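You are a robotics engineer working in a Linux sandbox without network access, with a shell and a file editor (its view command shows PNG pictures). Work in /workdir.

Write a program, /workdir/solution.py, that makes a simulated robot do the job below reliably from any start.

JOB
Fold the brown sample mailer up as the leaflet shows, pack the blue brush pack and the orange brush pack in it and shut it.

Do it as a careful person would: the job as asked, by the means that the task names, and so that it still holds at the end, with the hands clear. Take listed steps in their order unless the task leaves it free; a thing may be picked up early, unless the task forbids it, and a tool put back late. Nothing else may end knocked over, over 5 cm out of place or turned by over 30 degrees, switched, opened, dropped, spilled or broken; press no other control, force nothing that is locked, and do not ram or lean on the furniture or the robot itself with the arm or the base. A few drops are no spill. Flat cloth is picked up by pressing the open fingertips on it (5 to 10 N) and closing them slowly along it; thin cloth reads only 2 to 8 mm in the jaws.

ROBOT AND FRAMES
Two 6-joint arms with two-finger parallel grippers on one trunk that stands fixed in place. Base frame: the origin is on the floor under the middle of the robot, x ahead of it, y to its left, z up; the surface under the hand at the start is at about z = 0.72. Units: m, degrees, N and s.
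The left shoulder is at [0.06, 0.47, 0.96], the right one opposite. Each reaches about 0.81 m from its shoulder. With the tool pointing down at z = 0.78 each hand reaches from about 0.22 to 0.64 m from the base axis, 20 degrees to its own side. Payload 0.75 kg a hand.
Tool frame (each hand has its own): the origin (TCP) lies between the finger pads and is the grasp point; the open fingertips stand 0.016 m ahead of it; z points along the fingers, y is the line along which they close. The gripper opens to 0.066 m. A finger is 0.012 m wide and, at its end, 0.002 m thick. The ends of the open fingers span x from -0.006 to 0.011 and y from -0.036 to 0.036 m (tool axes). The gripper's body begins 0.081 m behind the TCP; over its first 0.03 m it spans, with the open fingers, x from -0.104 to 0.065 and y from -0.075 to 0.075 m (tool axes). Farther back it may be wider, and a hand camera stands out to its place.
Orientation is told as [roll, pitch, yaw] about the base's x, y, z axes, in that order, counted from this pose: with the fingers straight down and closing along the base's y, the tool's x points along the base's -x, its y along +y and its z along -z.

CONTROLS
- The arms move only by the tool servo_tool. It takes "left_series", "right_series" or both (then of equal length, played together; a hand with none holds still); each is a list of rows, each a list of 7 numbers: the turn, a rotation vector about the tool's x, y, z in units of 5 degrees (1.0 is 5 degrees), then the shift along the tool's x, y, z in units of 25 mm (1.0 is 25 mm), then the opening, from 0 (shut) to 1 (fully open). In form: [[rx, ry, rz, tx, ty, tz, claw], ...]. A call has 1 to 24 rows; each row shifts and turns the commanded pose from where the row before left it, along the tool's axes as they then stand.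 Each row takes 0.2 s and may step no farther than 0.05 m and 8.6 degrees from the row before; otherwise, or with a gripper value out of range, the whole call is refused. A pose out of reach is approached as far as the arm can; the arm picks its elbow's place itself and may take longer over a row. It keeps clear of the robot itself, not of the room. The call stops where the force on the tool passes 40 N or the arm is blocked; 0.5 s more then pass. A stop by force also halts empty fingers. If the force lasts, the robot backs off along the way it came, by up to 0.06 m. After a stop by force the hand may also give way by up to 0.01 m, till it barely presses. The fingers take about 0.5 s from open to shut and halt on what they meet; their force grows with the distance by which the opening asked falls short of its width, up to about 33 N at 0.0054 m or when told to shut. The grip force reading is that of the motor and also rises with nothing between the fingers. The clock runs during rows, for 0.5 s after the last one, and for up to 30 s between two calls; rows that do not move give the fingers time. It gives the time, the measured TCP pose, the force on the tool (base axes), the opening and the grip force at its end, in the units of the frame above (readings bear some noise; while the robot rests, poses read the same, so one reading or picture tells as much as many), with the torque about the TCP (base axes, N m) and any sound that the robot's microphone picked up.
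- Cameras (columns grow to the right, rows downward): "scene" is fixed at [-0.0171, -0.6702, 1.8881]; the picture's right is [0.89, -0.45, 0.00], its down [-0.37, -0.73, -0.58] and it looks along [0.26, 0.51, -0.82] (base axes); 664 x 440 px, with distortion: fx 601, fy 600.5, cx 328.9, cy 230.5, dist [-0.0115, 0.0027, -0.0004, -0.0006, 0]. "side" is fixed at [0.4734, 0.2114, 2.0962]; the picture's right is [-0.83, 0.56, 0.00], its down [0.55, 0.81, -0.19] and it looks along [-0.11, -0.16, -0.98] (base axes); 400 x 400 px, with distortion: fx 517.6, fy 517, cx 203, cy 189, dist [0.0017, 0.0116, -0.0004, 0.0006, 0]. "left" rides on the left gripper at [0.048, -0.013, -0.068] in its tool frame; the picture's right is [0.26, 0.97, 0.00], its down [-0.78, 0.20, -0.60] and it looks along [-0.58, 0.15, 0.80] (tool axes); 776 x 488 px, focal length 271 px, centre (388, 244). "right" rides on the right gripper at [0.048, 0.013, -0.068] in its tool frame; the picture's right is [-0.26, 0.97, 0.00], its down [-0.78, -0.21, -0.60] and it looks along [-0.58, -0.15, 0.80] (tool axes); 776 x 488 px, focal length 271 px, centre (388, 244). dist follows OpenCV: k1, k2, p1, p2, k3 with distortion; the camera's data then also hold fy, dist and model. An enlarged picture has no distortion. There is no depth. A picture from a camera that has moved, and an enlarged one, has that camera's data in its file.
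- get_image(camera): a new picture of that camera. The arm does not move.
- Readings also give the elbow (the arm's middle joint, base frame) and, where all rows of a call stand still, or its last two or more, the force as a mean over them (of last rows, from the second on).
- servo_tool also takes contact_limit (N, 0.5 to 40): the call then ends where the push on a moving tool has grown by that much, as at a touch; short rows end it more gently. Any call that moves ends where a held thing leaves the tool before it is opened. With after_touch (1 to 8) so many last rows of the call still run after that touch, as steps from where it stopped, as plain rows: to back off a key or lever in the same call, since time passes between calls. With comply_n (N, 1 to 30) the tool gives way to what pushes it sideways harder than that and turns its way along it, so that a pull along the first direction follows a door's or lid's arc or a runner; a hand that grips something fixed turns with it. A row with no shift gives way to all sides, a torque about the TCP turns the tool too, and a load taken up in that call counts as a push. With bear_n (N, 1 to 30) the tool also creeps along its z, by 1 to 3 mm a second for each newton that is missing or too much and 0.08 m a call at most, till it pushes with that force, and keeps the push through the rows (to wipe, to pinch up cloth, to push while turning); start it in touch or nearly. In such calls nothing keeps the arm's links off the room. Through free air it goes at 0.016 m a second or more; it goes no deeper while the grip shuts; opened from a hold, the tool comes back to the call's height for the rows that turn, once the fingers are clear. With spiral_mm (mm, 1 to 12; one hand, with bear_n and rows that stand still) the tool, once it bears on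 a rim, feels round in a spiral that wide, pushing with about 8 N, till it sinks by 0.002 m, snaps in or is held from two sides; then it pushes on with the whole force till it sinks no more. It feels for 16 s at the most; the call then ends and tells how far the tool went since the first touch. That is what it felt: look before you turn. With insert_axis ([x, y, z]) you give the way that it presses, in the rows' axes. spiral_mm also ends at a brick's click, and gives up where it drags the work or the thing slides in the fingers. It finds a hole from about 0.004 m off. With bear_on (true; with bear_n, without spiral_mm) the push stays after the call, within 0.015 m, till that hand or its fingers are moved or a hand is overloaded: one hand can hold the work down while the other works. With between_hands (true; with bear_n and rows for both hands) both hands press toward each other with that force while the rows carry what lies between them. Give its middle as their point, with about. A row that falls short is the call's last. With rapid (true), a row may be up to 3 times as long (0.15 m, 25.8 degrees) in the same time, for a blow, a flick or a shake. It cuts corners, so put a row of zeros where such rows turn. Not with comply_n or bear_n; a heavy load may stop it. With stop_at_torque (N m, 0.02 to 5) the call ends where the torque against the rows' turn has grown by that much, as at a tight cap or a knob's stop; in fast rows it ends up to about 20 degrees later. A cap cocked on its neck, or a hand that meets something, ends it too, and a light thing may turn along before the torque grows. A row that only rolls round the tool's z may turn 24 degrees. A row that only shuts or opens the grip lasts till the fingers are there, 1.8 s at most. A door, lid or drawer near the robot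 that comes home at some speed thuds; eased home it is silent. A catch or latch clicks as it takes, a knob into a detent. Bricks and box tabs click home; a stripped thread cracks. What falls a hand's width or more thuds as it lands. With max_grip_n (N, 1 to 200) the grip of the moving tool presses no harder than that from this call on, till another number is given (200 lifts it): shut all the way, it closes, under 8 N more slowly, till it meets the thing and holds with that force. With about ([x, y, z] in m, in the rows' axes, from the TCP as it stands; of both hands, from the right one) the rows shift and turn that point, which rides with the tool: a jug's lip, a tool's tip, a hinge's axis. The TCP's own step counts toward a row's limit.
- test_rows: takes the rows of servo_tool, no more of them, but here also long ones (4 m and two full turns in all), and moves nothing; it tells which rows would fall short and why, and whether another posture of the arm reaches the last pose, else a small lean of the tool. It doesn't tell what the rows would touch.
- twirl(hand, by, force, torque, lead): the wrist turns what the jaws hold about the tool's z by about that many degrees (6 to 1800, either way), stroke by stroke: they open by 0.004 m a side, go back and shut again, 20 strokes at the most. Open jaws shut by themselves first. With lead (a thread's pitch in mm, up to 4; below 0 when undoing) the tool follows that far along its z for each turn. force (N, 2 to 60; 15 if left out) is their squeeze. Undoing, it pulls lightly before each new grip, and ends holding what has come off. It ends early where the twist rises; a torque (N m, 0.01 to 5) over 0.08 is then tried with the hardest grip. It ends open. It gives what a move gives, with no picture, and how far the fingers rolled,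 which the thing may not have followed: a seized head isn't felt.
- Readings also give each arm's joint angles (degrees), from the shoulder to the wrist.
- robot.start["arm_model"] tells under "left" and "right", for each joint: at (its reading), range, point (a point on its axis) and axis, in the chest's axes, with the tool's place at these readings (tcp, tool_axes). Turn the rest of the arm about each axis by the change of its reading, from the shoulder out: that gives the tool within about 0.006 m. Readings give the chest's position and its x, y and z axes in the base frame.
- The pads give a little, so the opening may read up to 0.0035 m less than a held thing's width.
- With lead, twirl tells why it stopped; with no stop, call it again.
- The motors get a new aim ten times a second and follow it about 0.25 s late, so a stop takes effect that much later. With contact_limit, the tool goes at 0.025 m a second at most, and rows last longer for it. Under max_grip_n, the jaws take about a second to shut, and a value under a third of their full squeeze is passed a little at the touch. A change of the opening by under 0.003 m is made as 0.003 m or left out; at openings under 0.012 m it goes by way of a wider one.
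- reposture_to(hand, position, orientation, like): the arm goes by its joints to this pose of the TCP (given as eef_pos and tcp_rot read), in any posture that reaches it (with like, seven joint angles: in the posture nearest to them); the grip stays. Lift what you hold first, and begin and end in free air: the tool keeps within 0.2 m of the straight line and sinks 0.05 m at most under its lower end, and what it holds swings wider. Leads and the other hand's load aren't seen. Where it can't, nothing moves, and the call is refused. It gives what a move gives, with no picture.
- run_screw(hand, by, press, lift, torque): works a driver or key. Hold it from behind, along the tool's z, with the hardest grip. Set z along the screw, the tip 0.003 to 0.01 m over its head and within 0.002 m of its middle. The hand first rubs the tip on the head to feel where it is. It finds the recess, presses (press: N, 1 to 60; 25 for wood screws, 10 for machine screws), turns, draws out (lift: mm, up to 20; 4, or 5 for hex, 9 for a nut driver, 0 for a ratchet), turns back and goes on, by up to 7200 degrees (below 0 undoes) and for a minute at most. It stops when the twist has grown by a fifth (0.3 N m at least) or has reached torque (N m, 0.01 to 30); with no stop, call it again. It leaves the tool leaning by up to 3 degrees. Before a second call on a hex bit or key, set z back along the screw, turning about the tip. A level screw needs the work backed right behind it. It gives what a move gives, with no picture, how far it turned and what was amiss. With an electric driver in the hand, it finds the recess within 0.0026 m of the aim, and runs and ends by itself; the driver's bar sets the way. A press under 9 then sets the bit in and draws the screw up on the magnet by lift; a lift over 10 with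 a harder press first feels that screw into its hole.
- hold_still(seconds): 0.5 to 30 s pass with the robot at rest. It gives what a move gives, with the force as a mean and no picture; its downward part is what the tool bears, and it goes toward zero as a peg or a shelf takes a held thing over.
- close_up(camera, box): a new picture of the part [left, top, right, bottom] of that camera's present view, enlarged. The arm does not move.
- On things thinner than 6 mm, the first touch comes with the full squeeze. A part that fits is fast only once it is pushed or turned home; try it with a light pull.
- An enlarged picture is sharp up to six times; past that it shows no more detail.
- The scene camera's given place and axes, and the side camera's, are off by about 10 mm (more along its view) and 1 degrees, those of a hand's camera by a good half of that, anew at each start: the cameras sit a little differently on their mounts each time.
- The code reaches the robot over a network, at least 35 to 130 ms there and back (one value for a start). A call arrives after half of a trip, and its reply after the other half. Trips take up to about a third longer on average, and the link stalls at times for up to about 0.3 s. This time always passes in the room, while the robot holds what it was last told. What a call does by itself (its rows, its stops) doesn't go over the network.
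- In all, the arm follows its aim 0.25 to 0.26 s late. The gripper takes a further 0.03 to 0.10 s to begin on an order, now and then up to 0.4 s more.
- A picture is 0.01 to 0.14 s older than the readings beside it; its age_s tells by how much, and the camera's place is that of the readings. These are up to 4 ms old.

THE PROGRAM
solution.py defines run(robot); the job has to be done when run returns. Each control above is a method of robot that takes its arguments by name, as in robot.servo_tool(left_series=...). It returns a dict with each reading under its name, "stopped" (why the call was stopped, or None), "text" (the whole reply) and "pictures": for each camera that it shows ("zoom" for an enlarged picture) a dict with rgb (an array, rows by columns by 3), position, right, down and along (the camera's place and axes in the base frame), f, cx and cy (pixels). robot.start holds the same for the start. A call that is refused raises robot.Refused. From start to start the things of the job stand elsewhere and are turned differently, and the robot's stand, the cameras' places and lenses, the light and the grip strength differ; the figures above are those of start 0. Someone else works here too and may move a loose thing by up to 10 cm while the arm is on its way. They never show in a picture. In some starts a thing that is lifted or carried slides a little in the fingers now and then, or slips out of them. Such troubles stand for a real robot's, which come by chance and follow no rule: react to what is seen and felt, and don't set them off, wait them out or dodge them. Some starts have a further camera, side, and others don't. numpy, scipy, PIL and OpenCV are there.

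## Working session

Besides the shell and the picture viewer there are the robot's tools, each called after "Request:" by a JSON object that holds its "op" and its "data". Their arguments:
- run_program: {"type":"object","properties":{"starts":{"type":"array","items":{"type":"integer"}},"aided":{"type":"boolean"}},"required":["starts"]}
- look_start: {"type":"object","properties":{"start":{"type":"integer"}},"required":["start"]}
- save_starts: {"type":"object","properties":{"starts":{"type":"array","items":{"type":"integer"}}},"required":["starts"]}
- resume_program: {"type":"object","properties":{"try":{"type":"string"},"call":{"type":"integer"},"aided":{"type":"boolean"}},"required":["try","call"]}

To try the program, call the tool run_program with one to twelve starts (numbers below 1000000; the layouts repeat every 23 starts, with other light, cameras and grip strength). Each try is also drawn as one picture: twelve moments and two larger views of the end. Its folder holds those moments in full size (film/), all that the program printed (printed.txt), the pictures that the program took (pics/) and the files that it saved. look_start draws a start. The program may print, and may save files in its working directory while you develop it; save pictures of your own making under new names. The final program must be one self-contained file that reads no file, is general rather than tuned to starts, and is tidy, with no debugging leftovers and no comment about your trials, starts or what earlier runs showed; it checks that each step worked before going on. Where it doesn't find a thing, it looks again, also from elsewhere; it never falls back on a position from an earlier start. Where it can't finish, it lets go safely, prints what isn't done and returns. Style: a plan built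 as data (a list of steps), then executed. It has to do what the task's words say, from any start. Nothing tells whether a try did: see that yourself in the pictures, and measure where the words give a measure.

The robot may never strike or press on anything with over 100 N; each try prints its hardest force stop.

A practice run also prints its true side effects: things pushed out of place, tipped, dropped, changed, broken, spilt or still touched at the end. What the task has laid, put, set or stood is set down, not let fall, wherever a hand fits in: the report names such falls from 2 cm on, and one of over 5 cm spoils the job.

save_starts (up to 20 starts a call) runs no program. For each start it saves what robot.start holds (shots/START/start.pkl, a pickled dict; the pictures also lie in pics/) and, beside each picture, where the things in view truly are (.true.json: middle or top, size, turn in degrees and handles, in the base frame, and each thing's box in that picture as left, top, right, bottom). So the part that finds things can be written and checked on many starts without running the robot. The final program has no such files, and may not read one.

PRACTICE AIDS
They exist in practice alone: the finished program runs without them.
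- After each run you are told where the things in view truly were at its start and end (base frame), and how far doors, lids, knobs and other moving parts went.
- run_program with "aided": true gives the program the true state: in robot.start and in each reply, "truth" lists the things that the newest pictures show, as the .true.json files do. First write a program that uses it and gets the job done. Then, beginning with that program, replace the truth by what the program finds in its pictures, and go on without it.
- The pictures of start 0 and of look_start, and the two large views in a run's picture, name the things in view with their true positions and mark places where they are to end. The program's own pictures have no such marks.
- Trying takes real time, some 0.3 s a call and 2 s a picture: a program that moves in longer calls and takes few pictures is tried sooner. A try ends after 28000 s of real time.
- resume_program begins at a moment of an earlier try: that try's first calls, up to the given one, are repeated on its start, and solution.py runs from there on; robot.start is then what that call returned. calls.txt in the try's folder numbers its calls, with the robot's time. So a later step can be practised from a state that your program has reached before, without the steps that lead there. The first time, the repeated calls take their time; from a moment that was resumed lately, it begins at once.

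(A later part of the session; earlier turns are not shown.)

```bash
cd /workdir/dev; cat lib0.py kin.py model.py motion.py
```

```text
import numpy as np, json, pickle, cv2
from scipy.spatial.transform import Rotation as Rot
from PIL import Image
np.set_printoptions(precision=4,suppress=True,linewidth=160)
R0=np.diag([-1.,1.,-1.])
def rpy2R(r): return Rot.from_euler('xyz',r,degrees=True).as_matrix()@R0
def R2rpy(R): return Rot.from_matrix(R@R0).as_euler('xyz',degrees=True)
def rv(R): return Rot.from_matrix(R).as_rotvec()
def ex(v): return Rot.from_rotvec(v).as_matrix()
def unit(v): v=np.asarray(v,float); return v/np.linalg.norm(v)
def odd(r):
    for l in r['text'].split('\n'):
        if not l.startswith(('left_','right_','clock','chest','left joints allow','right joints allow','stops so far')) and 'of its own' not in l: print('  !',l)
class Bot:
    def __init__(s,robot):
        s.r=robot; s.last=robot.start; s.cmd={}; s.claw={}
        for h in ('left','right'):
            s.cmd[h]=s.pose(h); s.claw[h]=min(1,s.last[h+'_grip_width']/0.066)
    def pose(s,h): return np.array(s.last[h+'_eef_pos']),rpy2R(s.last[h+'_tcp_rot'])
    def rows(s,h,wps,step=0.03,ang=7):
        p,R=s.cmd[h]; c=s.claw[h]; out=[]
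        for w in wps:
            p1=p if w[0] is None else np.array(w[0],float); R1=R if w[1] is None else w[1]; c1=c if len(w)<3 or w[2] is None else w[2]
            d=rv(R.T@R1); n=int(max(1,np.ceil(np.linalg.norm(p1-p)/step),np.ceil(np.degrees(np.linalg.norm(d))/ang)))
            dp=(p1-p)/n
            for i in range(n):
                out.append(list(np.degrees(d/n)/5)+list(R.T@dp/0.025)+[c1]); R=R@ex(d/n); p=p+dp
            c=c1
        s.cmd[h]=(p,R); s.claw[h]=c
        return out
    def go(s,left=None,right=None,step=0.03,ang=7,**kw):
        ser={h:s.rows(h,w,step,ang) for h,w in (('left',left),('right',right)) if w}
        n=max(len(v) for v in ser.values())
        for h,v in ser.items(): v+= [[0]*6+[v[-1][6]]]*(n-len(v))
        for i in range(0,n,24):
            s.last=s.r.servo_tool(**{h+'_series':[[float(x) for x in r] for r in v[i:i+24]] for h,v in ser.items()},**kw)
            odd(s.last)
            if 'out of reach' in s.last['text']: raise RuntimeError('short')
            if s.last['stopped']: break
        return s.last
    def err(s,h):
        p,R=s.pose(h); pc,Rc=s.cmd[h]
        return 'err mm %s deg %s F %s'%(np.round((p-pc)*1000,1),np.round(np.degrees(rv(R@Rc.T)),1),s.last[h+'_wrist_force'])
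def proj(pic,P):
    d=np.asarray(P)-pic['position']; z=d@pic['along']
    return np.stack([pic['cx']+pic['f']*(d@pic['right'])/z,pic['cy']+pic['f']*(d@pic['down'])/z],-1)
def zoom_at(robot,cam,P,half):
    pic=robot.start['pictures'][cam]; u=proj(pic,P); h,w=pic['rgb'].shape[:2]
    r=half*pic['f']/((P-pic['position'])@pic['along']); ry=r*h/w
    cx=np.clip(u[0],r,w-r); cy=np.clip(u[1],ry,h-ry)
    return robot.close_up(camera=cam,box=[int(cx-r),int(cy-ry),int(cx+r),int(cy+ry)])
def frame(z,y):
    z=unit(z); y=unit(y-z*(np.dot(y,z))); return np.stack([np.cross(y,z),y,z],1)
UP,FORE,HAND=np.hypot(.3,.06),.3,.1997
BEND=np.degrees(np.arctan2(.06,.3))
def ik(h,p,R,flip=False):
    """joint angles (6) as read, for the wrist-down posture; None if out of reach"""
    sg=1 if h=='left' else -1
    w=np.asarray(p)-HAND*R[:,2]-[.06,.47*sg,.96]
    az=np.arctan2(w[1],w[0]); r=np.hypot(w[0],w[1]); d=np.hypot(r,w[2])
    c=(d*d-UP*UP-FORE*FORE)/(2*UP*FORE)
    if abs(c)>1: return None
    e=np.arccos(c); a=np.arctan2(r,w[2])-np.arctan2(FORE*np.sin(e),UP+FORE*np.cos(e))
    F=ex([0,0,az])@ex([0,a+e,0])   # z along the forearm
    Q=F.T@R
    q6=np.arccos(np.clip(Q[2,2],-1,1)); q5=np.arctan2(Q[1,2],Q[0,2]); q7=np.arctan2(Q[2,1],-Q[2,0])
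    if flip: q5,q6,q7=q5-np.sign(q5)*np.pi,-q6,q7-np.sign(q7)*np.pi
    return np.array([-sg*np.degrees(az),np.degrees(a)-BEND,np.degrees(e)+BEND,-sg*np.degrees(q5),np.degrees(q6),-np.degrees(q7)*sg])
def fk(h,q,full=False):
    sg=1 if h=='left' else -1; a=np.radians(q); p=np.array([.06,.47*sg,.96]); R=np.eye(3); J=[]
    for ax,ang,off in (((0,0,-sg),a[0],(0,0,0)),((0,1,0),a[1],(.06,0,.3)),((0,1,0),a[2],(0,0,.3)),((0,0,-sg),a[3],(0,0,0)),((0,1,0),a[4],(0,0,HAND)),((0,0,-sg),a[5],(0,0,0))):
        J.append((p,R@ax)); R=R@ex(np.array(ax)*ang); p=p+R@off
    return (p,R,J) if full else (p,R)
def gravity(h,q):
    """torque of gravity about each joint"""
    p,R,J=fk(h,q,True); sh,el,wr=J[1][0],J[2][0],J[4][0]
    mass=[(0.79,sh+(el-sh)*0.68,1),(0.32,el+(wr-el)*0.35,2),(0.41,el+(wr-el)*0.84,3),(0.115,wr+R[:,2]*0.047,4),(0.6,p+R@[-0.012,0,-0.095],5)]
    return np.array([sum(m*np.cross(c-o,[0,0,-9.81])@ax for m,c,k in mass if k>=j) for j,(o,ax) in enumerate(J)])
from scipy.ndimage import map_coordinates, gaussian_filter1d
THICK=0.0027
def _mirror(half): return half+[(x,-y) for x,y in half[::-1]]
def _panels():
    """name -> (parent, hinge point, hinge axis, outline); mm, on the flat blank"""
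    P={'floor':(None,(0,0),(0,1),_mirror([(-51.5,93.3),(51.5,93.3)])),
       'front':('floor',(-51.5,0),(0,1),_mirror([(-51.5,90),(-113.9,90),(-113.9,11.5),(-108,10),(-103.5,4.5)])),
       'back':('floor',(51.5,0),(0,-1),_mirror([(51.5,90),(114.5,90)])),
       'lid':('back',(114.5,0),(0,-1),_mirror([(114.5,82),(214.1,82)])),
       'tuck':('lid',(214.1,0),(0,-1),_mirror([(214.1,78.6),(251,78.6),(259,77),(265.5,72.5),(270.3,66),(272,58)]))}
    for n,s in (('L',1),('R',-1)):
        def add(name,parent,y,pts): P[name+n]=(parent,(0,s*y),(s,0),[(a,s*b) for a,b in pts])
        ear=[(54.8,90),(54.8,134),(58.8,138),(96.5,138),(111,113),(112.6,90)]
        add('fear','front',90,[(-a,b) for a,b in ear]); add('bear','back',90,ear)
        add('wing','lid',82,[(117.5,82),(118.5,91),(122,101),(128,111),(136,119.5),(147,128.5),(160,137),(189.3,137),(209,82)])
        add('outer','floor',93.3,[(-52.9,93.3),(52.9,93.3),(52.9,156.3),(-52.9,156.3)])
        add('top','outer'+n,156.3,[(-48.8,156.3),(48.8,156.3),(48.6,163),(-48.6,163)])
        add('inner','top'+n,163,[(-48.6,163),(48.6,163),(46,224.8),(10,224.8),(8.5,227.8),(-8.5,227.8),(-10,224.8),(-46,224.8)])
    return P
PANELS=_panels(); NAMES=list(PANELS); HINGES=NAMES[1:]
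def rot(axis,a):
    x,y,z=axis; K=np.array([[0,-z,y],[z,0,-x],[-y,x,0.]]); return np.eye(3)+np.sin(a)*K+(1-np.cos(a))*K@K
def panel_frames(ang):
    """rotation and shift that take each panel's flat points (mid plane z=0) to the mailer's frame"""
    Rs,ts={},{}
    for n,(par,h,ax,_) in PANELS.items():
        if par is None: Rs[n],ts[n]=np.eye(3),np.array([0,0,THICK/2]); continue
        r=rot((*ax,0),np.radians(ang.get(n,0))); h=np.array([*h,0])/1000
        Rs[n]=Rs[par]@r; ts[n]=ts[par]+Rs[par]@(h-r@h)
    return np.array([Rs[n] for n in NAMES]),np.array([ts[n] for n in NAMES])
def _samples(step=5.):
    S=[]; masks=np.zeros((len(NAMES),420,480),np.uint8)
    for i,n in enumerate(NAMES):
        poly=np.array(PANELS[n][3],float)
        cv2.fillPoly(masks[i],[np.round((poly[:,::-1]+[240,130])*16).astype(np.int32)],1,shift=4)
        sgn=np.sign(np.sum(poly[:,0]*np.roll(poly[:,1],-1)-poly[:,1]*np.roll(poly[:,0],-1)))
        loops=[(poly,sgn)]
        if n=='floor': loops+=[(np.array([(-10.9,s*87.7-2.1),(10.9,s*87.7-2.1),(10.9,s*87.7+2.1),(-10.9,s*87.7+2.1)]),-1) for s in (1,-1)]
        for pl,sg in loops:
            for a,b in zip(pl,np.roll(pl,-1,0)):
                L=np.linalg.norm(b-a); d=(b-a)/L; k=max(1,int(round(L/step)))
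                for u in (np.arange(k)+.5)/k:
                    p=a+u*(b-a); hinge=-1
                    for j,m in enumerate(NAMES):
                        par,h,ax,o=PANELS[m]
                        if par and (m==n or par==n) and abs(d@ax)>.999 and abs((p-h)@[ax[1],ax[0]])<.2 and sg==sgn and pl is poly:
                            along=np.array(o)@ax
                            if along.min()<p@ax<along.max(): hinge=j
                    S.append((i,*p,*d,sg*d[1],-sg*d[0],hinge))
    S=np.array(S); z=np.zeros((len(S),1))
    return S[:,0].astype(int),np.hstack([S[:,1:3]/1000,z]),np.hstack([S[:,3:5],z]),np.hstack([S[:,5:7],z]),S[:,7].astype(int),masks
S_PANEL,S_POINT,S_DIR,S_OUT,S_HINGE,MASKS=_samples()
def hidden(P,eye,Rs,ts,own,slack=0.002):
    """which points are hidden from the eye by a panel"""
    out=np.zeros(len(P),bool); far=np.linalg.norm(P-eye,axis=1)
    for i in range(len(NAMES)):
        e=(eye-ts[i])@Rs[i]; q=(P-ts[i])@Rs[i]
        with np.errstate(all='ignore'): u=e[2]/(e[2]-q[:,2])
        ok=(u>0)&((1-u)*far>slack)&(own!=i)
        h=np.round((e+np.where(ok,u,0)[:,None]*(q-e))[:,:2]*1000+[130,240]).astype(int)
        ok&=(h>=0).all(1)&(h<[420,480]).all(1)
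        out[ok]|=MASKS[i,h[ok,0],h[ok,1]]>0
    return out
def brownness(rgb):
    g=cv2.GaussianBlur(rgb.astype(np.float32),(0,0),0.7)
    return g
import re
SAG=np.array([0,0.2,0.13,0.3,0.3,0]); PLAY=np.array([0.19,0.45,0.1,0.22,0.27,0.22]); PLAY_LOAD=np.array([0,0.1,0.1,0,0,0])
KP=np.array([2.7,4.8,4.5,1.5,2.8,0.5])
MOUNT={'left':(np.array([0.0475,-0.0126,-0.0687]),ex([-0.5440,-0.4179,1.2643])),'right':(np.array([0.0475,0.0126,-0.0674]),ex([-0.4483,-0.5819,1.7593]))}
LOW,HIGH=np.array([-170,-100,25,-171,-101,-171]),np.array([170,67,170,170,123,171])
HANDS=('left','right'); SIDE={'left':1,'right':-1}; OTHER={'left':'right','right':'left'}; TABLE=0.72
class Short(Exception): pass
def load(h,q,F):
    p,R,J=fk(h,q,True); p=p+R[:,2]*0.016
    return np.array([np.cross(ax,p-o)@F for o,ax in J])
def attitude(body,mount):
    z=-unit(body); x=-unit(mount-z*np.dot(mount,z)); return np.stack([x,np.cross(z,x),z],1)
class Arm:
    def __init__(s,h): s.h=h; s.cal=np.zeros(12); s.side=np.zeros(6); s.offset=np.array([0,0.15,-0.1,0,0,0]); s.bear=np.zeros(3); s.shots=[]; s.cast=None
    def read(s,r):
        h=s.h; s.rp,s.rR=np.array(r[h+'_eef_pos']),rpy2R(r[h+'_tcp_rot']); told=np.delete(r[h+'_joint angles'],2); s.q=ik(h,s.rp,s.rR,told[4]<0)
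        if abs(told[4])<6 or s.q is None or abs(s.q-told).max()>3: s.q=told
        s.width=r[h+'_grip_width']*1000; s.force=np.array(r[h+'_wrist_force']); s.grip=r[h+'_gripper_force']
    @property
    def pose(s): return fk(s.h,s.q+s.cal[:6])
    def camera(s,q=None):
        p,R=fk(s.h,(s.q if q is None else q)+s.cal[:6]); return R@ex(s.cal[6:9])@MOUNT[s.h][1],p+R@(MOUNT[s.h][0]+s.cal[9:12])
    def joints(s,p,R,near):
        """the joint angles for a pose that lie nearest to others"""
        Q=[q-s.cal[:6] for q in (ik(s.h,p,R,flip) for flip in (False,True)) if q is not None]
        if not Q: raise Short('out of reach for the %s arm'%s.h)
        q=min(Q,key=lambda q:np.abs(q-near).sum())
        if (q<LOW-[3,3,7,3,3,3]).any() or (q>HIGH+2).any(): raise Short('the %s arm is at a joint limit'%s.h)
        return q
    def between(s,start,end,u):
        """joint angles on the straight way between two poses; a nearly straight wrist turns evenly instead"""
        (p,R,_,q),(p1,R1,_,q1)=start,end; even=q+(q1-q)*u; p=p+(p1-p)*u
        if q[4]*q1[4]>0 and min(abs(q[4]),abs(q1[4]))>15 and abs(q1-q)[3]<60: return s.joints(p,R@ex(rv(R.T@R1)*u),even)
        for _ in range(2):
            at,_,J=fk(s.h,even+s.cal[:6],True); even[:3]+=np.degrees(np.linalg.lstsq(np.array([np.cross(ax,at-o) for o,ax in J[:3]]).T,p-at,rcond=0.05)[0])
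        return even
    def order(s,q):
        g=gravity(s.h,q); return q-SAG*g-s.offset+(PLAY+PLAY_LOAD*abs(g))*s.side+load(s.h,q,s.bear)/KP
class Rig:
    def __init__(s,robot):
        s.r=robot; s.heard=''; s.holder=None; s.load=None; s.seen=None; s.target=None; s.astray=False; s.attempt=0; s.latched=set(); s.packs={}; s.arm={h:Arm(h) for h in HANDS}; s.take(robot.start)
        for a in s.arm.values(): a.claw=min(66,a.width); a.goal=a.pose; a.qg=a.q.copy(); a.cmd=(a.rp,a.rR); a.qc=a.q.copy()
    def take(s,r):
        s.last=r; s.heard+=''.join(re.findall('heard.*',r['text']))
        for a in s.arm.values(): a.read(r)
        s.upd(r)
    def swing(s,h,q,depth=0):
        """go straight to these joint angles"""
        a=s.arm[h]; a.side=np.clip(a.side+(q-a.q)/0.5,-1,1); a.bear=np.zeros(3)
        try: s.aim(h,a.order(q))
        except s.r.Refused as why:
            s.note('   refused %s'%why)
            if depth>1: raise Short(str(why))
            s.swing(h,(a.q+q)/2,depth+1); s.swing(h,q,depth+1)
        a.goal=fk(h,q+a.cal[:6]); a.qg=q
    def aim(s,h,q):
        a=s.arm[h]; p,R=fk(h,q); s.take(s.r.reposture_to(hand=h,position=p.tolist(),orientation=R2rpy(R).tolist(),like=[*q[:2],0,*q[2:]])); a.cmd=p,R; a.qc=q
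    def send(s,orders,rest=2,resume=True,**kw):
        """orders: hand -> list of (joint order, opening), all of one length"""
        hands=list(orders); steps=list(zip(*orders.values())); steps+=steps[-1:]*rest
        while steps:
            ser={h:[] for h in hands}; owner=[]; cmd={h:s.arm[h].cmd for h in hands}
            for i,step in enumerate(steps):
                ends={h:fk(h,q) for h,(q,_) in zip(hands,step)}
                n=int(1+max(max(np.linalg.norm(p-cmd[h][0])/0.046,np.linalg.norm(rv(cmd[h][1].T@R))/0.143) for h,(p,R) in ends.items()))
                if len(owner)+n>24: break
                for h,(q,c) in zip(hands,step):
                    (p,R),(p1,R1)=cmd[h],ends[h]; turn=rv(R.T@R1)/n
                    for k in range(n):
                        ser[h].append(np.round([*np.degrees(turn)/5,*R.T@(p1-p)/n/0.025,np.clip(c/66,0,1)],7).tolist()); R=R@ex(turn)
                cmd=ends; owner+=[i]*n
            before={h:(a.rp,a.rR) for h,a in s.arm.items() if h not in hands}
            s.take(s.r.servo_tool(**{h+'_series':v for h,v in ser.items()},**kw)); why=s.last['stopped']; done=owner[-1]
            if why:
                row=re.search(r'row (\d+)',why); done=owner[min(int(row[1]),len(owner))-1] if row else done
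            for h,(q,c) in zip(hands,steps[done]): a=s.arm[h]; a.cmd=cmd[h]; a.claw=c; a.qc=q
            if why and 'held thing left' in why:
                steps=steps[done:]*resume
                for h,pose in before.items(): a=s.arm[h]; a.cmd=pose; s.send({h:[(a.qc,a.claw)]},rest=0)
                for h in hands: s.aim(h,s.arm[h].qc)
            elif why or 'out of reach' in s.last['text']: raise Short(why or 'out of reach')
            else: steps=steps[done+1:]
    def move(s,h,way,step=0.01,ang=4,free=False,other=None,**options):
        """go straight through waypoints (position, axes, opening and perhaps joint angles); the other hand may go along"""
        paths={h:way,**({OTHER[h]:other} if other else {})}; tracks={h:[] for h in paths}; at={h:(*s.arm[h].goal,s.arm[h].claw,s.arm[h].qg) for h in paths}
        for points in zip(*paths.values()):
            to={h:(*w[:3],s.arm[h].joints(*w[:2],w[3] if len(w)>3 else at[h][3])) for h,w in zip(paths,points)}
            n=int(1+max(max(np.linalg.norm(p1-p)/step,np.degrees(np.linalg.norm(rv(R.T@R1)))/ang,abs(c1-c)/2000/step,abs(q1-q).max()/10) for (p,R,c,q),(p1,R1,c1,q1) in zip(at.values(),to.values())))
            for h in paths:
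                tracks[h]+=[(s.arm[h].between(at[h],to[h],u),at[h][2]+(to[h][2]-at[h][2])*u) for u in np.arange(1,n+1)/n]
            at=to
        orders={h:[] for h in paths}
        for h in paths:
            a=s.arm[h]; was=a.qg if a.bear.any() else a.q; a.goal=at[h][:2]; a.qg=at[h][3]
            for q,c in tracks[h]:
                a.side=np.clip(a.side+(q-was)/0.1,-1,1); was=q; orders[h].append((a.order(q),c))
        s.send(orders,**options)
        if free: a.offset+=0.3*np.clip(a.q-a.qg,-0.4,0.4)*(abs(a.side)>0.99)
    def here(s,h,shift=(0,0,0),back=0,width=None):
        """a waypoint beside the present one: shifted (mm, mailer axes) and drawn back along the fingers"""
        a=s.arm[h]; p,R=a.goal; return p+(s.M@shift-R[:,2]*back)/1000,R,a.claw if width is None else width
    def settle(s,h,within=0.001):
        """correct what the hand lacks of its goal in free air"""
        for _ in range(4):
            if np.linalg.norm(s.arm[h].pose[0]-s.arm[h].goal[0])>within: s.move(h,[s.here(h)],free=True)
    def bear(s,h,force):
        """from the next move on, bear down with about this force"""
        s.arm[h].bear=-force*UPWARD
    def press(s,h,force,tries=5):
        """lean on what the fingertips meet, with about this force (base axes)"""
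        a=s.arm[h]; a.bear=np.array(force,float)
        for _ in range(tries):
            was=a.pose[0]; a.side=np.clip(load(h,a.q,a.bear)/0.4,-1,1); s.send({h:[(a.order(a.q),a.claw)]}); a.goal=a.pose; a.qg=a.q.copy()
            if (a.pose[0]-was)@unit(force)<0.0006: break
    def finger(s,h,way):
        """where the tip of the finger on that side is (mm, mailer frame)"""
        a=s.arm[h]; p,R=a.pose; return (p+R@[0.004,np.sign(R[:,1]@s.M@way)*a.width/2000,0.016]-s.c)@s.M*1000
    def jaws(s,h,width,force=200): a=s.arm[h]; s.send({h:[(a.qc,width)]},max_grip_n=force)
    def wait(s,t): s.take(s.r.hold_still(seconds=t))
    def tip(s,P,body,mount,width=0,finger=None):
        R=s.M@attitude(body,np.array(mount,float)); side=0 if finger is None else np.sign(R[:,1]@s.M@finger)
        return s.c+(s.M@P-R@[4,side*width/2,16])/1000,R,width
    def on(s,panel,angles,P,body,mount,width=0,finger=None):
        Rs,ts=panel_frames(angles); R,t=Rs[NAMES.index(panel)],ts[NAMES.index(panel)]
        return s.tip(R@P+t*1000,R@body,R@mount,width,None if finger is None else R@finger)
sin=lambda a:np.sin(np.radians(a)); cos=lambda a:np.cos(np.radians(a))
```

```bash
cd /workdir/dev; cat plan.py aids.py rem.py go.py
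```

```text
UPWARD=np.array([0,0,1.])
from scipy.ndimage import distance_transform_edt
from scipy.spatial import cKDTree
OUTSIDE=np.array([distance_transform_edt(m==0) for m in MASKS],np.float32)
def edges(*spans,step=14):
    G=np.stack(np.meshgrid(*[np.linspace(a,b,max(2,int((b-a)/step)+1)) for a,b in spans],indexing='ij'),-1); k=np.zeros(G.shape[:3],int)
    k[[0,-1]]+=1; k[:,[0,-1]]+=1; k[:,:,[0,-1]]+=1; return G[k>=2]
def hand_points(h,width=0):
    y=-13*SIDE[h]; P=[edges((-30,30),(-76,76),(-100,-70)),edges((-104,-30),(-24,24),(-135,-81)),edges((30,66),(y-14,y+14),(-95,-72)),edges((-30,30),(-40,40),(-280,-130),step=30)]
    for t in np.arange(78,21,-8):
        x0,x1,y=[np.interp(t,[0,20,56,66],v) for v in ((-1,-9,-24,-28),(9,16,30,34),(2,10.6,26,26))]; P.insert(0,[(x,s*(y+width/2),16-t) for x in (x0,4,x1) for s in (1,-1)])
    return np.vstack(P)
def clearance(P,angles,pushed=(),nearest=24,spare=5):
    """how far sets of points (mm, mailer frame) keep from the raised panels, and how deep they reach through the pushed one"""
    Rs,ts=panel_frames(angles); d=P[...,2].copy(); through=np.zeros(len(P))
    for n,R,t,out in zip(NAMES,Rs,ts*1000,OUTSIDE):
        if R[2,2]>0.99 and t[2]<8 and n not in pushed: continue
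        q=(P-t)@R; u=q[...,:2]+[130,240]; c=np.clip(u,0,[419,479]); beside=out[c[...,0].astype(int),c[...,1].astype(int)]+np.abs(u-c).sum(-1)
        if n in pushed: through=np.maximum(through,np.where((beside<2)&(q[...,2]<12),q[...,2]+2,0).max(1))
        else:
            d=np.minimum(d,np.hypot(beside,q[...,2])+np.where(np.arange(P.shape[1])<nearest,spare,0))
            depth=np.where(beside<1,q[...,2],0)[:,nearest:]; through=np.maximum(through,np.minimum(depth.max(1),-depth.min(1)))
    return d.min(-1),np.maximum(through,0)
def edge_gap(p,R,angles):
    """how far the cut edges keep from the body of hands at these poses (mm, mailer frame)"""
    Rs,ts=panel_frames(angles); E=(np.einsum('nij,nj->ni',Rs[S_PANEL],S_POINT)+ts[S_PANEL])[S_HINGE<0][::2]*1000; q=(E[E[:,2]>12]-p[:,None])@R
    return np.min([np.linalg.norm(np.maximum(abs(q-middle)-half,0),axis=-1).min(1,initial=99) for middle,half in (((0,0,-85),(30,76,15)),((48,0,-84),(18,27,12)),((-67,0,-108),(37,24,27)),((0,0,-190),(30,40,90)))],axis=0)
def ikv(h,p,R,flip):
    sg=SIDE[h]; w=p-HAND*R[:,:,2]-[.06,.47*sg,.96]
    az=np.arctan2(w[:,1],w[:,0]); r=np.hypot(w[:,0],w[:,1]); c=(r*r+w[:,2]**2-UP*UP-FORE*FORE)/(2*UP*FORE); e=np.arccos(np.clip(c,-1,1)); a=np.arctan2(r,w[:,2])-np.arctan2(FORE*np.sin(e),UP+FORE*np.cos(e))
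    Q=Rot.from_euler('ZY',np.stack([az,a+e],1)).as_matrix().transpose(0,2,1)@R
    q6=np.arccos(np.clip(Q[:,2,2],-1,1)); q5=np.arctan2(Q[:,1,2],Q[:,0,2]); q7=np.arctan2(Q[:,2,1],-Q[:,2,0])
    if flip: q5,q6,q7=q5-np.sign(q5)*np.pi,-q6,q7-np.sign(q7)*np.pi
    return np.degrees(np.stack([-sg*az,a,e,-sg*q5,q6,-q7*sg],1))+[0,-BEND,BEND,0,0,0]
BODY=np.array([(x,y,-70) for x in (-30,30) for y in (-76,76)]+[(-104,y,-85) for y in (-24,24)]+[(66,y,-72) for y in (-27,27)]+[(x,y,-130) for x in (-35,35) for y in (-40,40)])/1000
def room(b,h,p,R):
    """joint angles for poses, in both postures of the wrist, and how many degrees they have to spare"""
    q=np.vstack([ikv(h,p,R,flip) for flip in (False,True)])-b.arm[h].cal[:6]; p,R=fkv(h,q)[:2]; B=p[:,None]+BODY@R.transpose(0,2,1)
    return q,np.minimum.reduce([(q-LOW).min(1),(HIGH-q).min(1),600*np.maximum(B[...,0]-0.179,B[...,2]-0.855).min(1)])
def room_near(b,h,p,R,near):
    """the same, in whichever posture lies nearer to given joint angles"""
    q,spare=room(b,h,p,R); own=np.arange(len(q)); other=np.roll(own,len(p)); k=np.where(np.abs(q-near).sum(1)<np.abs(q[other]-near).sum(1),own,other)
    return q[k],spare[k]
def tilted(t,az): return ex(np.radians(t)*np.array([-sin(az),cos(az),0]))
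ATTITUDES=np.array([tilted(t,az)@attitude(UPWARD,np.array([cos(r),sin(r),0])) for t in range(0,66,8) for az in np.linspace(0,360,int(30*sin(t))+1,endpoint=False) for r in range(0,360,20)])
def steer(b,h,stations,keep=600,rigid=False,holding=False,turn=50):
    """for each station (poses, opening, angles, pushed panel, dislike) pick the pose that keeps the hand clear and the joints free"""
    p,R=b.arm[OTHER[h]].goal; other=cKDTree(((p-b.c)*1000+hand_points(OTHER[h],b.arm[OTHER[h]].claw)@R.T)@b.M); trail=[]
    for p,R,width,angles,pushed,dislike in stations:
        q,spare=room(b,h,p,R)
        if len(trail) in (0,len(stations)-1) and not holding: spare=np.minimum(spare,room_near(b,h,p+UPWARD*0.07-R[:,:,2]*0.035,R,q)[1])
        q,spare,i=q[spare>0],spare[spare>0],np.nonzero(spare>0)[0]%len(p)
        if not len(i): raise Short('no way for the %s hand'%h)
        each,k=np.unique(i,return_inverse=True); at,axes=(p[each]-b.c)@b.M*1000,b.M.T@R[each]; P=at[:,None]+hand_points(h,width)@axes.transpose(0,2,1)
        angles={**b.ang,**angles}; gap,through=clearance(P,angles,pushed); apart=other.query(P[:,::3],distance_upper_bound=60)[0].min(1)
        for sway in angles.get('sway',(0,)): gap=np.minimum(gap,edge_gap(at,axes,{**angles,'back':angles['back']+sway}))
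        cost=(np.maximum(14-gap,0)/3)**2+(through/2)**2+(np.maximum(14-P[:,24:,2].min(1),0)/1.2)**2+(np.maximum(30-apart,0)/4)**2
        cost=cost[k]+(np.maximum(12-spare,0)/4)**2+(dislike+np.zeros(len(p)))[i]
        if trail:
            links=total[:,None]+(((last[:,None]-q[None]).astype(np.float32)/20)**2).sum(-1)+1e3*(faced.reshape(-1,9)@R[i].reshape(-1,9).T<1+2*cos(turn)-1e-3)+1e4*rigid*(trail[-1][0][:,None]!=i)
            came=links.argmin(0); cost=cost+links.min(0)
        else: came=i*0; cost=cost+(((b.arm[h].qg-q)/(3 if holding else 150))**2).sum(-1)
        best=np.argsort(cost)[:keep]; total,last,faced=cost[best],q[best],R[i[best]]; trail.append((i[best],came[best],last))
    if total[0]>1e4: raise Short('no way for the %s hand'%h)
    j=0; way=[]
    for (i,came,q),st in zip(trail[::-1],stations[::-1]): way.insert(0,(st[0][i[j]],st[1][i[j]],st[2],q[j])); j=came[j]
    b.steered(h,stations,way,total[0])
    return way
def poke(b,P,angles,pushed,dislike=0):
    """a station for the shut fingertips at P, in any attitude"""
    R=b.M@ATTITUDES; return b.c+(b.M@P-R@[4,0,16])/1000,R,0,angles,pushed,dislike
def point(panel,angles,P):
    Rs,ts=panel_frames(angles); i=NAMES.index(panel); return Rs[i]@P+ts[i]*1000
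def leaned(b,P,body,across,width,angles,pushed=(),most=40,dislike=0,scale=25,pivot=0,step=8):
    """a station for the finger on the side 'across' at P; the hand may lean about the line along which it closes"""
    across=unit(across); leans=np.arange(-most,most+1,step); side=np.cross(body,across); turns=[ex(across*np.radians(t)) for t in leans]
    ws=[b.tip(P-pivot*side*(side@turn@body),turn@body,turn@side*m,width,across) for turn in turns for m in (1,-1)]
    return np.array([w[0] for w in ws]),np.array([w[1] for w in ws]),width,angles,pushed,np.repeat((leans/scale)**2,2)+dislike
def carried(b,station,route):
    """the stations that one becomes as the mailer follows a route"""
    p,R=station[:2]
    return [(c+(p-b.c)@b.M@M.T,M@b.M.T@R,0,dict.fromkeys(HINGES,0),(),0) for M,c in map(turned,route)]
import os
OFFLINE=False
LONG={'front':'front wall','back':'back wall','lid':'lid','tuck':'tuck flap'}
for n,s in (('L','left'),('R','right')):
    for k,v in dict(fear='front ear',bear='back ear',wing='lid wing',outer='outer wall',top='wall top',inner='inner wall').items(): LONG[k+n]=s+' '+v
class Aids:
    def upd(s,r):
        s.__dict__.setdefault('T',{})
        for t in r.get('truth') or []: s.T[t['name'].replace('brown sample mailer','').strip()]=t
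        if 'zoom' not in r['pictures'] and not any(h in r['pictures'] for h in HANDS) or r is s.r.start or r.get('stopped') or 'heard' in r['text']: odd(r)
    def truth(s):
        m=s.T['']; g=s.gauge
        return np.r_[(np.array(m['centre'][:2])+g[:2])*1000,(m['yaw']+90+g[2]+180)%360-180,[s.T[LONG[n]]['now'] if LONG[n] in s.T else 0 for n in HINGES]]
    gauge=np.zeros(3); tag=0; wanted=()
    def keep(s,view,cam):
        if OFFLINE:
            if os.environ.get('P'): Image.fromarray(view.rgb).save('/tmp/p%03d.png'%s.r.calls)
            return
        pickle.dump(dict(call=s.r.n,cam=cam,f=view.f,centre=view.centre,R=view.R,p=view.p,T=dict(s.T),tag=s.tag,wanted=s.wanted,gauge=s.gauge,arms={h:dict(q=a.q,cal=a.cal,width=a.width,cast=a.cast) for h,a in s.arm.items()},pose=pose_of(s),ang=dict(s.ang),seen=getattr(s,'seen',None),latched=set(s.latched),load=s.load and s.load.corners),open('k%03d.pkl'%s.r.n,'wb'))
    def want(s,*w): s.wanted=w
    def compare(s):
        if '' not in s.T: return
        m=s.T['']; s.gauge=np.r_[(s.c-m['centre'])[:2],(np.degrees(rv(s.M)[2])-m['yaw']-90+180)%360-180]; print('   vs truth',(s.gauge*[1000,1000,1]).round(1))
    def verdict(s,fit,x,wanted):
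        head='   look#%d v%d hit %.2f/%d%s'%(getattr(s.r,'n',0),len(fit.views),fit.hits.mean() if len(fit.hits) else 0,len(fit.hits),'' if fit.good else ' BAD')
        moved=x[:3]-fit.prior[:3]; head+=' moved %s'%moved.round().astype(int)*bool((abs(moved)>[4,4,2]).any())
        if '' not in s.T: return print(head,*['%s=%.0f'%(n,v) for n,v,p in zip(HINGES,x[3:],fit.prior[3:]) if n in wanted or abs(v-p)>4])
        t=s.truth(); e=x[:19]-t; e[:2]=e[:2]@ex([0,0,t[2]*RAD])[:2,:2]; off=(abs(e[:3])>[3.5,3.5,1.8]).any() or any(abs(v)>5 for n,v in zip(HINGES,e[3:]) if n[:3] not in('top','inn'))
        print(head,'err',e[:3].round(1),*['%s %.0f%+.0f'%(n,a,v) for n,a,v in zip(HINGES,t[3:],e[3:]) if n in wanted or abs(v)>5],'OFF'*bool(off),s.wanted[0]*(s.wanted==('glance',)) if s.wanted else '')
    def found(s,name,pack,worth=0):
        if pack is None: return print('   %s not found %.2f'%(name[:6],worth))
        out='   %s at %s tilt %.0f %s %.2f'%(name[:6],((pack.centre-s.c)@s.M*1000).round(),np.degrees(np.arccos(min(1,pack.axes[2,2]))),'edge'*bool(pack.half[0]<10),worth)
        if name in s.T: t=s.T[name]; out+=' err %s yaw %.1f true tilt %.0f'%(((pack.centre-t['centre']-s.gauge*[1,1,0])@s.M*1000).round(),(np.degrees(np.arctan2(pack.axes[1,1],pack.axes[0,1]))-t['yaw']-s.gauge[2]+90)%180-90,t['tilt'])
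        print(out)
    def log(s,when,*what):
        if when: print(*what)
    def steered(b,h,stations,way,cost):
        print('   steer %.0f'%cost,*['(%.0f,%.0f,%.0f)'%(np.degrees(np.arccos(-R[2,2])),np.degrees(np.arctan2(-R[1,2],-R[0,2])),np.degrees(np.arctan2(-R[1,0],-R[0,0]))) for R in [b.M.T@w[1] for w in way[::3]]])
        if os.environ.get('Q'):
            for st,(p,R,w,q) in zip(stations,way):
                at,ax=(p-b.c)@b.M*1000,b.M.T@R; P=(at+hand_points(h,w)@ax.T)[None]; A={**b.ang,**st[3]}; g,t=clearance(P,A,st[4]); print('     q',q.round().astype(int),'gap %.0f edge %.0f through %.0f low %.0f'%(g[0],edge_gap(at[None],ax[None],A)[0],t[0],P[0,24:,2].min()))
    def st(s,h):
        a=s.arm[h]; p,R=a.pose; return '%s%s F%s w%.0f'%(h[0],((p+R@np.array([0.004,0,0.016])-s.c)@s.M*1000).round(0).astype(int),(a.force@s.M).round(0).astype(int),a.width)
    def angles(s):
        if '' not in s.T: return ''
        m=s.T['']; A={k:s.T[v]['now'] for k,v in LONG.items() if v in s.T}; old=getattr(s,'told',{}); ch={k:v for k,v in A.items() if abs(v-old.get(k,0))>0.9}; s.told={**old,**ch}
        return ' '.join('%s=%.0f'%kv for kv in ch.items())+' |m %s %.0f t%d'%(((np.array(m['centre'])+s.gauge*[1,1,0]-s.c)@s.M*1000).round().astype(int)[:2],(m['yaw']+90+s.gauge[2]-np.degrees(rv(s.M)[2])+180)%360-180,m['tilt'])
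    def note(s,tag,*hands,**view):
        if not hands and not view: return print(tag)
        print(tag,*[s.st(h) for h in hands],s.angles(),s.r.report() if OFFLINE else '')
        if view and OFFLINE: s.r.view(tag,**view)
    def fine(b,tag,h):
        n=h[0].upper(); print('   ',tag,b.st(h),*['%s=%.1f'%(k,b.T[LONG[k]]['now']) for k in ('front','back','fear'+n,'bear'+n,'outer'+n,'top'+n,'inner'+n) if LONG[k] in b.T],'g%.0f'%b.arm[h].grip,b.r.report() if OFFLINE else '')
    def failed(b,why):
        import traceback
        print('   Short',type(why).__name__,why,[(f.name,f.lineno) for f in traceback.extract_tb(why.__traceback__)][1:])
        if hasattr(b,'c'): b.note('stopped',*HANDS,az=200)
for k,v in vars(Aids).items():
    if not k.startswith('__'): setattr(Rig,k,v)
class Counted:
    def __init__(s,r,n): s.__dict__.update(r=r,n=n)
    def __getattr__(s,k):
        v=getattr(s.r,k)
        if k in('start','Refused'): return v
        def f(**kw): s.n+=1; return v(**kw)
        return f
def run(robot):
    import base64,traceback,sys,time
    real=sys.stdout; sys.stdout=open('log.txt','w',buffering=1)
    try: run2(robot)
    finally: sys.stdout=real
def run2(robot):
    import base64,traceback,time
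    t0=time.time()
    r=Counted(robot,0); b=Rig(r)
    if STATE:
        n,d,arms=pickle.loads(base64.b64decode(STATE)); r.n=n; b.__dict__.update(d)
        for h in HANDS: b.arm[h].__dict__.update(arms[h])
        b.take(robot.start)
    try:
        for i in range(FROM,min(TO,len(PLAN))):
            st=PLAN[i]; b.tag=i; print('==',i,st.what,b.last['clock'],r.n,'real %.0f'%(time.time()-t0)); assert attempt(b,st),'gave up'
            pickle.dump((r.n,{k:v for k,v in b.__dict__.items() if k not in('r','arm','last')},{h:b.arm[h].__dict__ for h in HANDS}),open('st%d.pkl'%(i+1),'wb'))
        if TO>=len(PLAN): home(b,*HANDS)
    except Exception as e:
        print(type(e).__name__,e,[(f.name,f.lineno) for f in traceback.extract_tb(e.__traceback__)][1:])
        if hasattr(b,'c'): b.note('fail',*HANDS)
    print('end',b.last['clock'],r.n,'real %.0f'%(time.time()-t0))
"""go.py start|rundir from to [shot-from] [extra files]: build solution.py for a remote test"""
import sys,base64,pickle,glob
w,a,z=sys.argv[1],int(sys.argv[2]),int(sys.argv[3]); shot=int(sys.argv[4]) if len(sys.argv)>4 else a; st=''; start=w
if a:
    d=glob.glob(f'/workdir/runs/{w}*')[0]; f=glob.glob(f'{d}/**/st{a}.pkl',recursive=True)[0]; raw=open(f,'rb').read(); st=base64.b64encode(raw).decode(); start=d.split('start')[-1]; print('resume',d,'call',pickle.loads(raw)[0])
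src=''.join(open(f'/workdir/dev/{f}.py').read()+'\n' for f in ['lib0','kin','model','motion','plan','see','look','fit','track','packs','steps','aids']+sys.argv[5:]+['rem'])
open('/workdir/solution.py','w').write(src+f'STATE={st!r}; FROM={a}; TO={z}; SHOT={shot}; START={int("".join(c for c in start if c.isdigit()))}\n')
```

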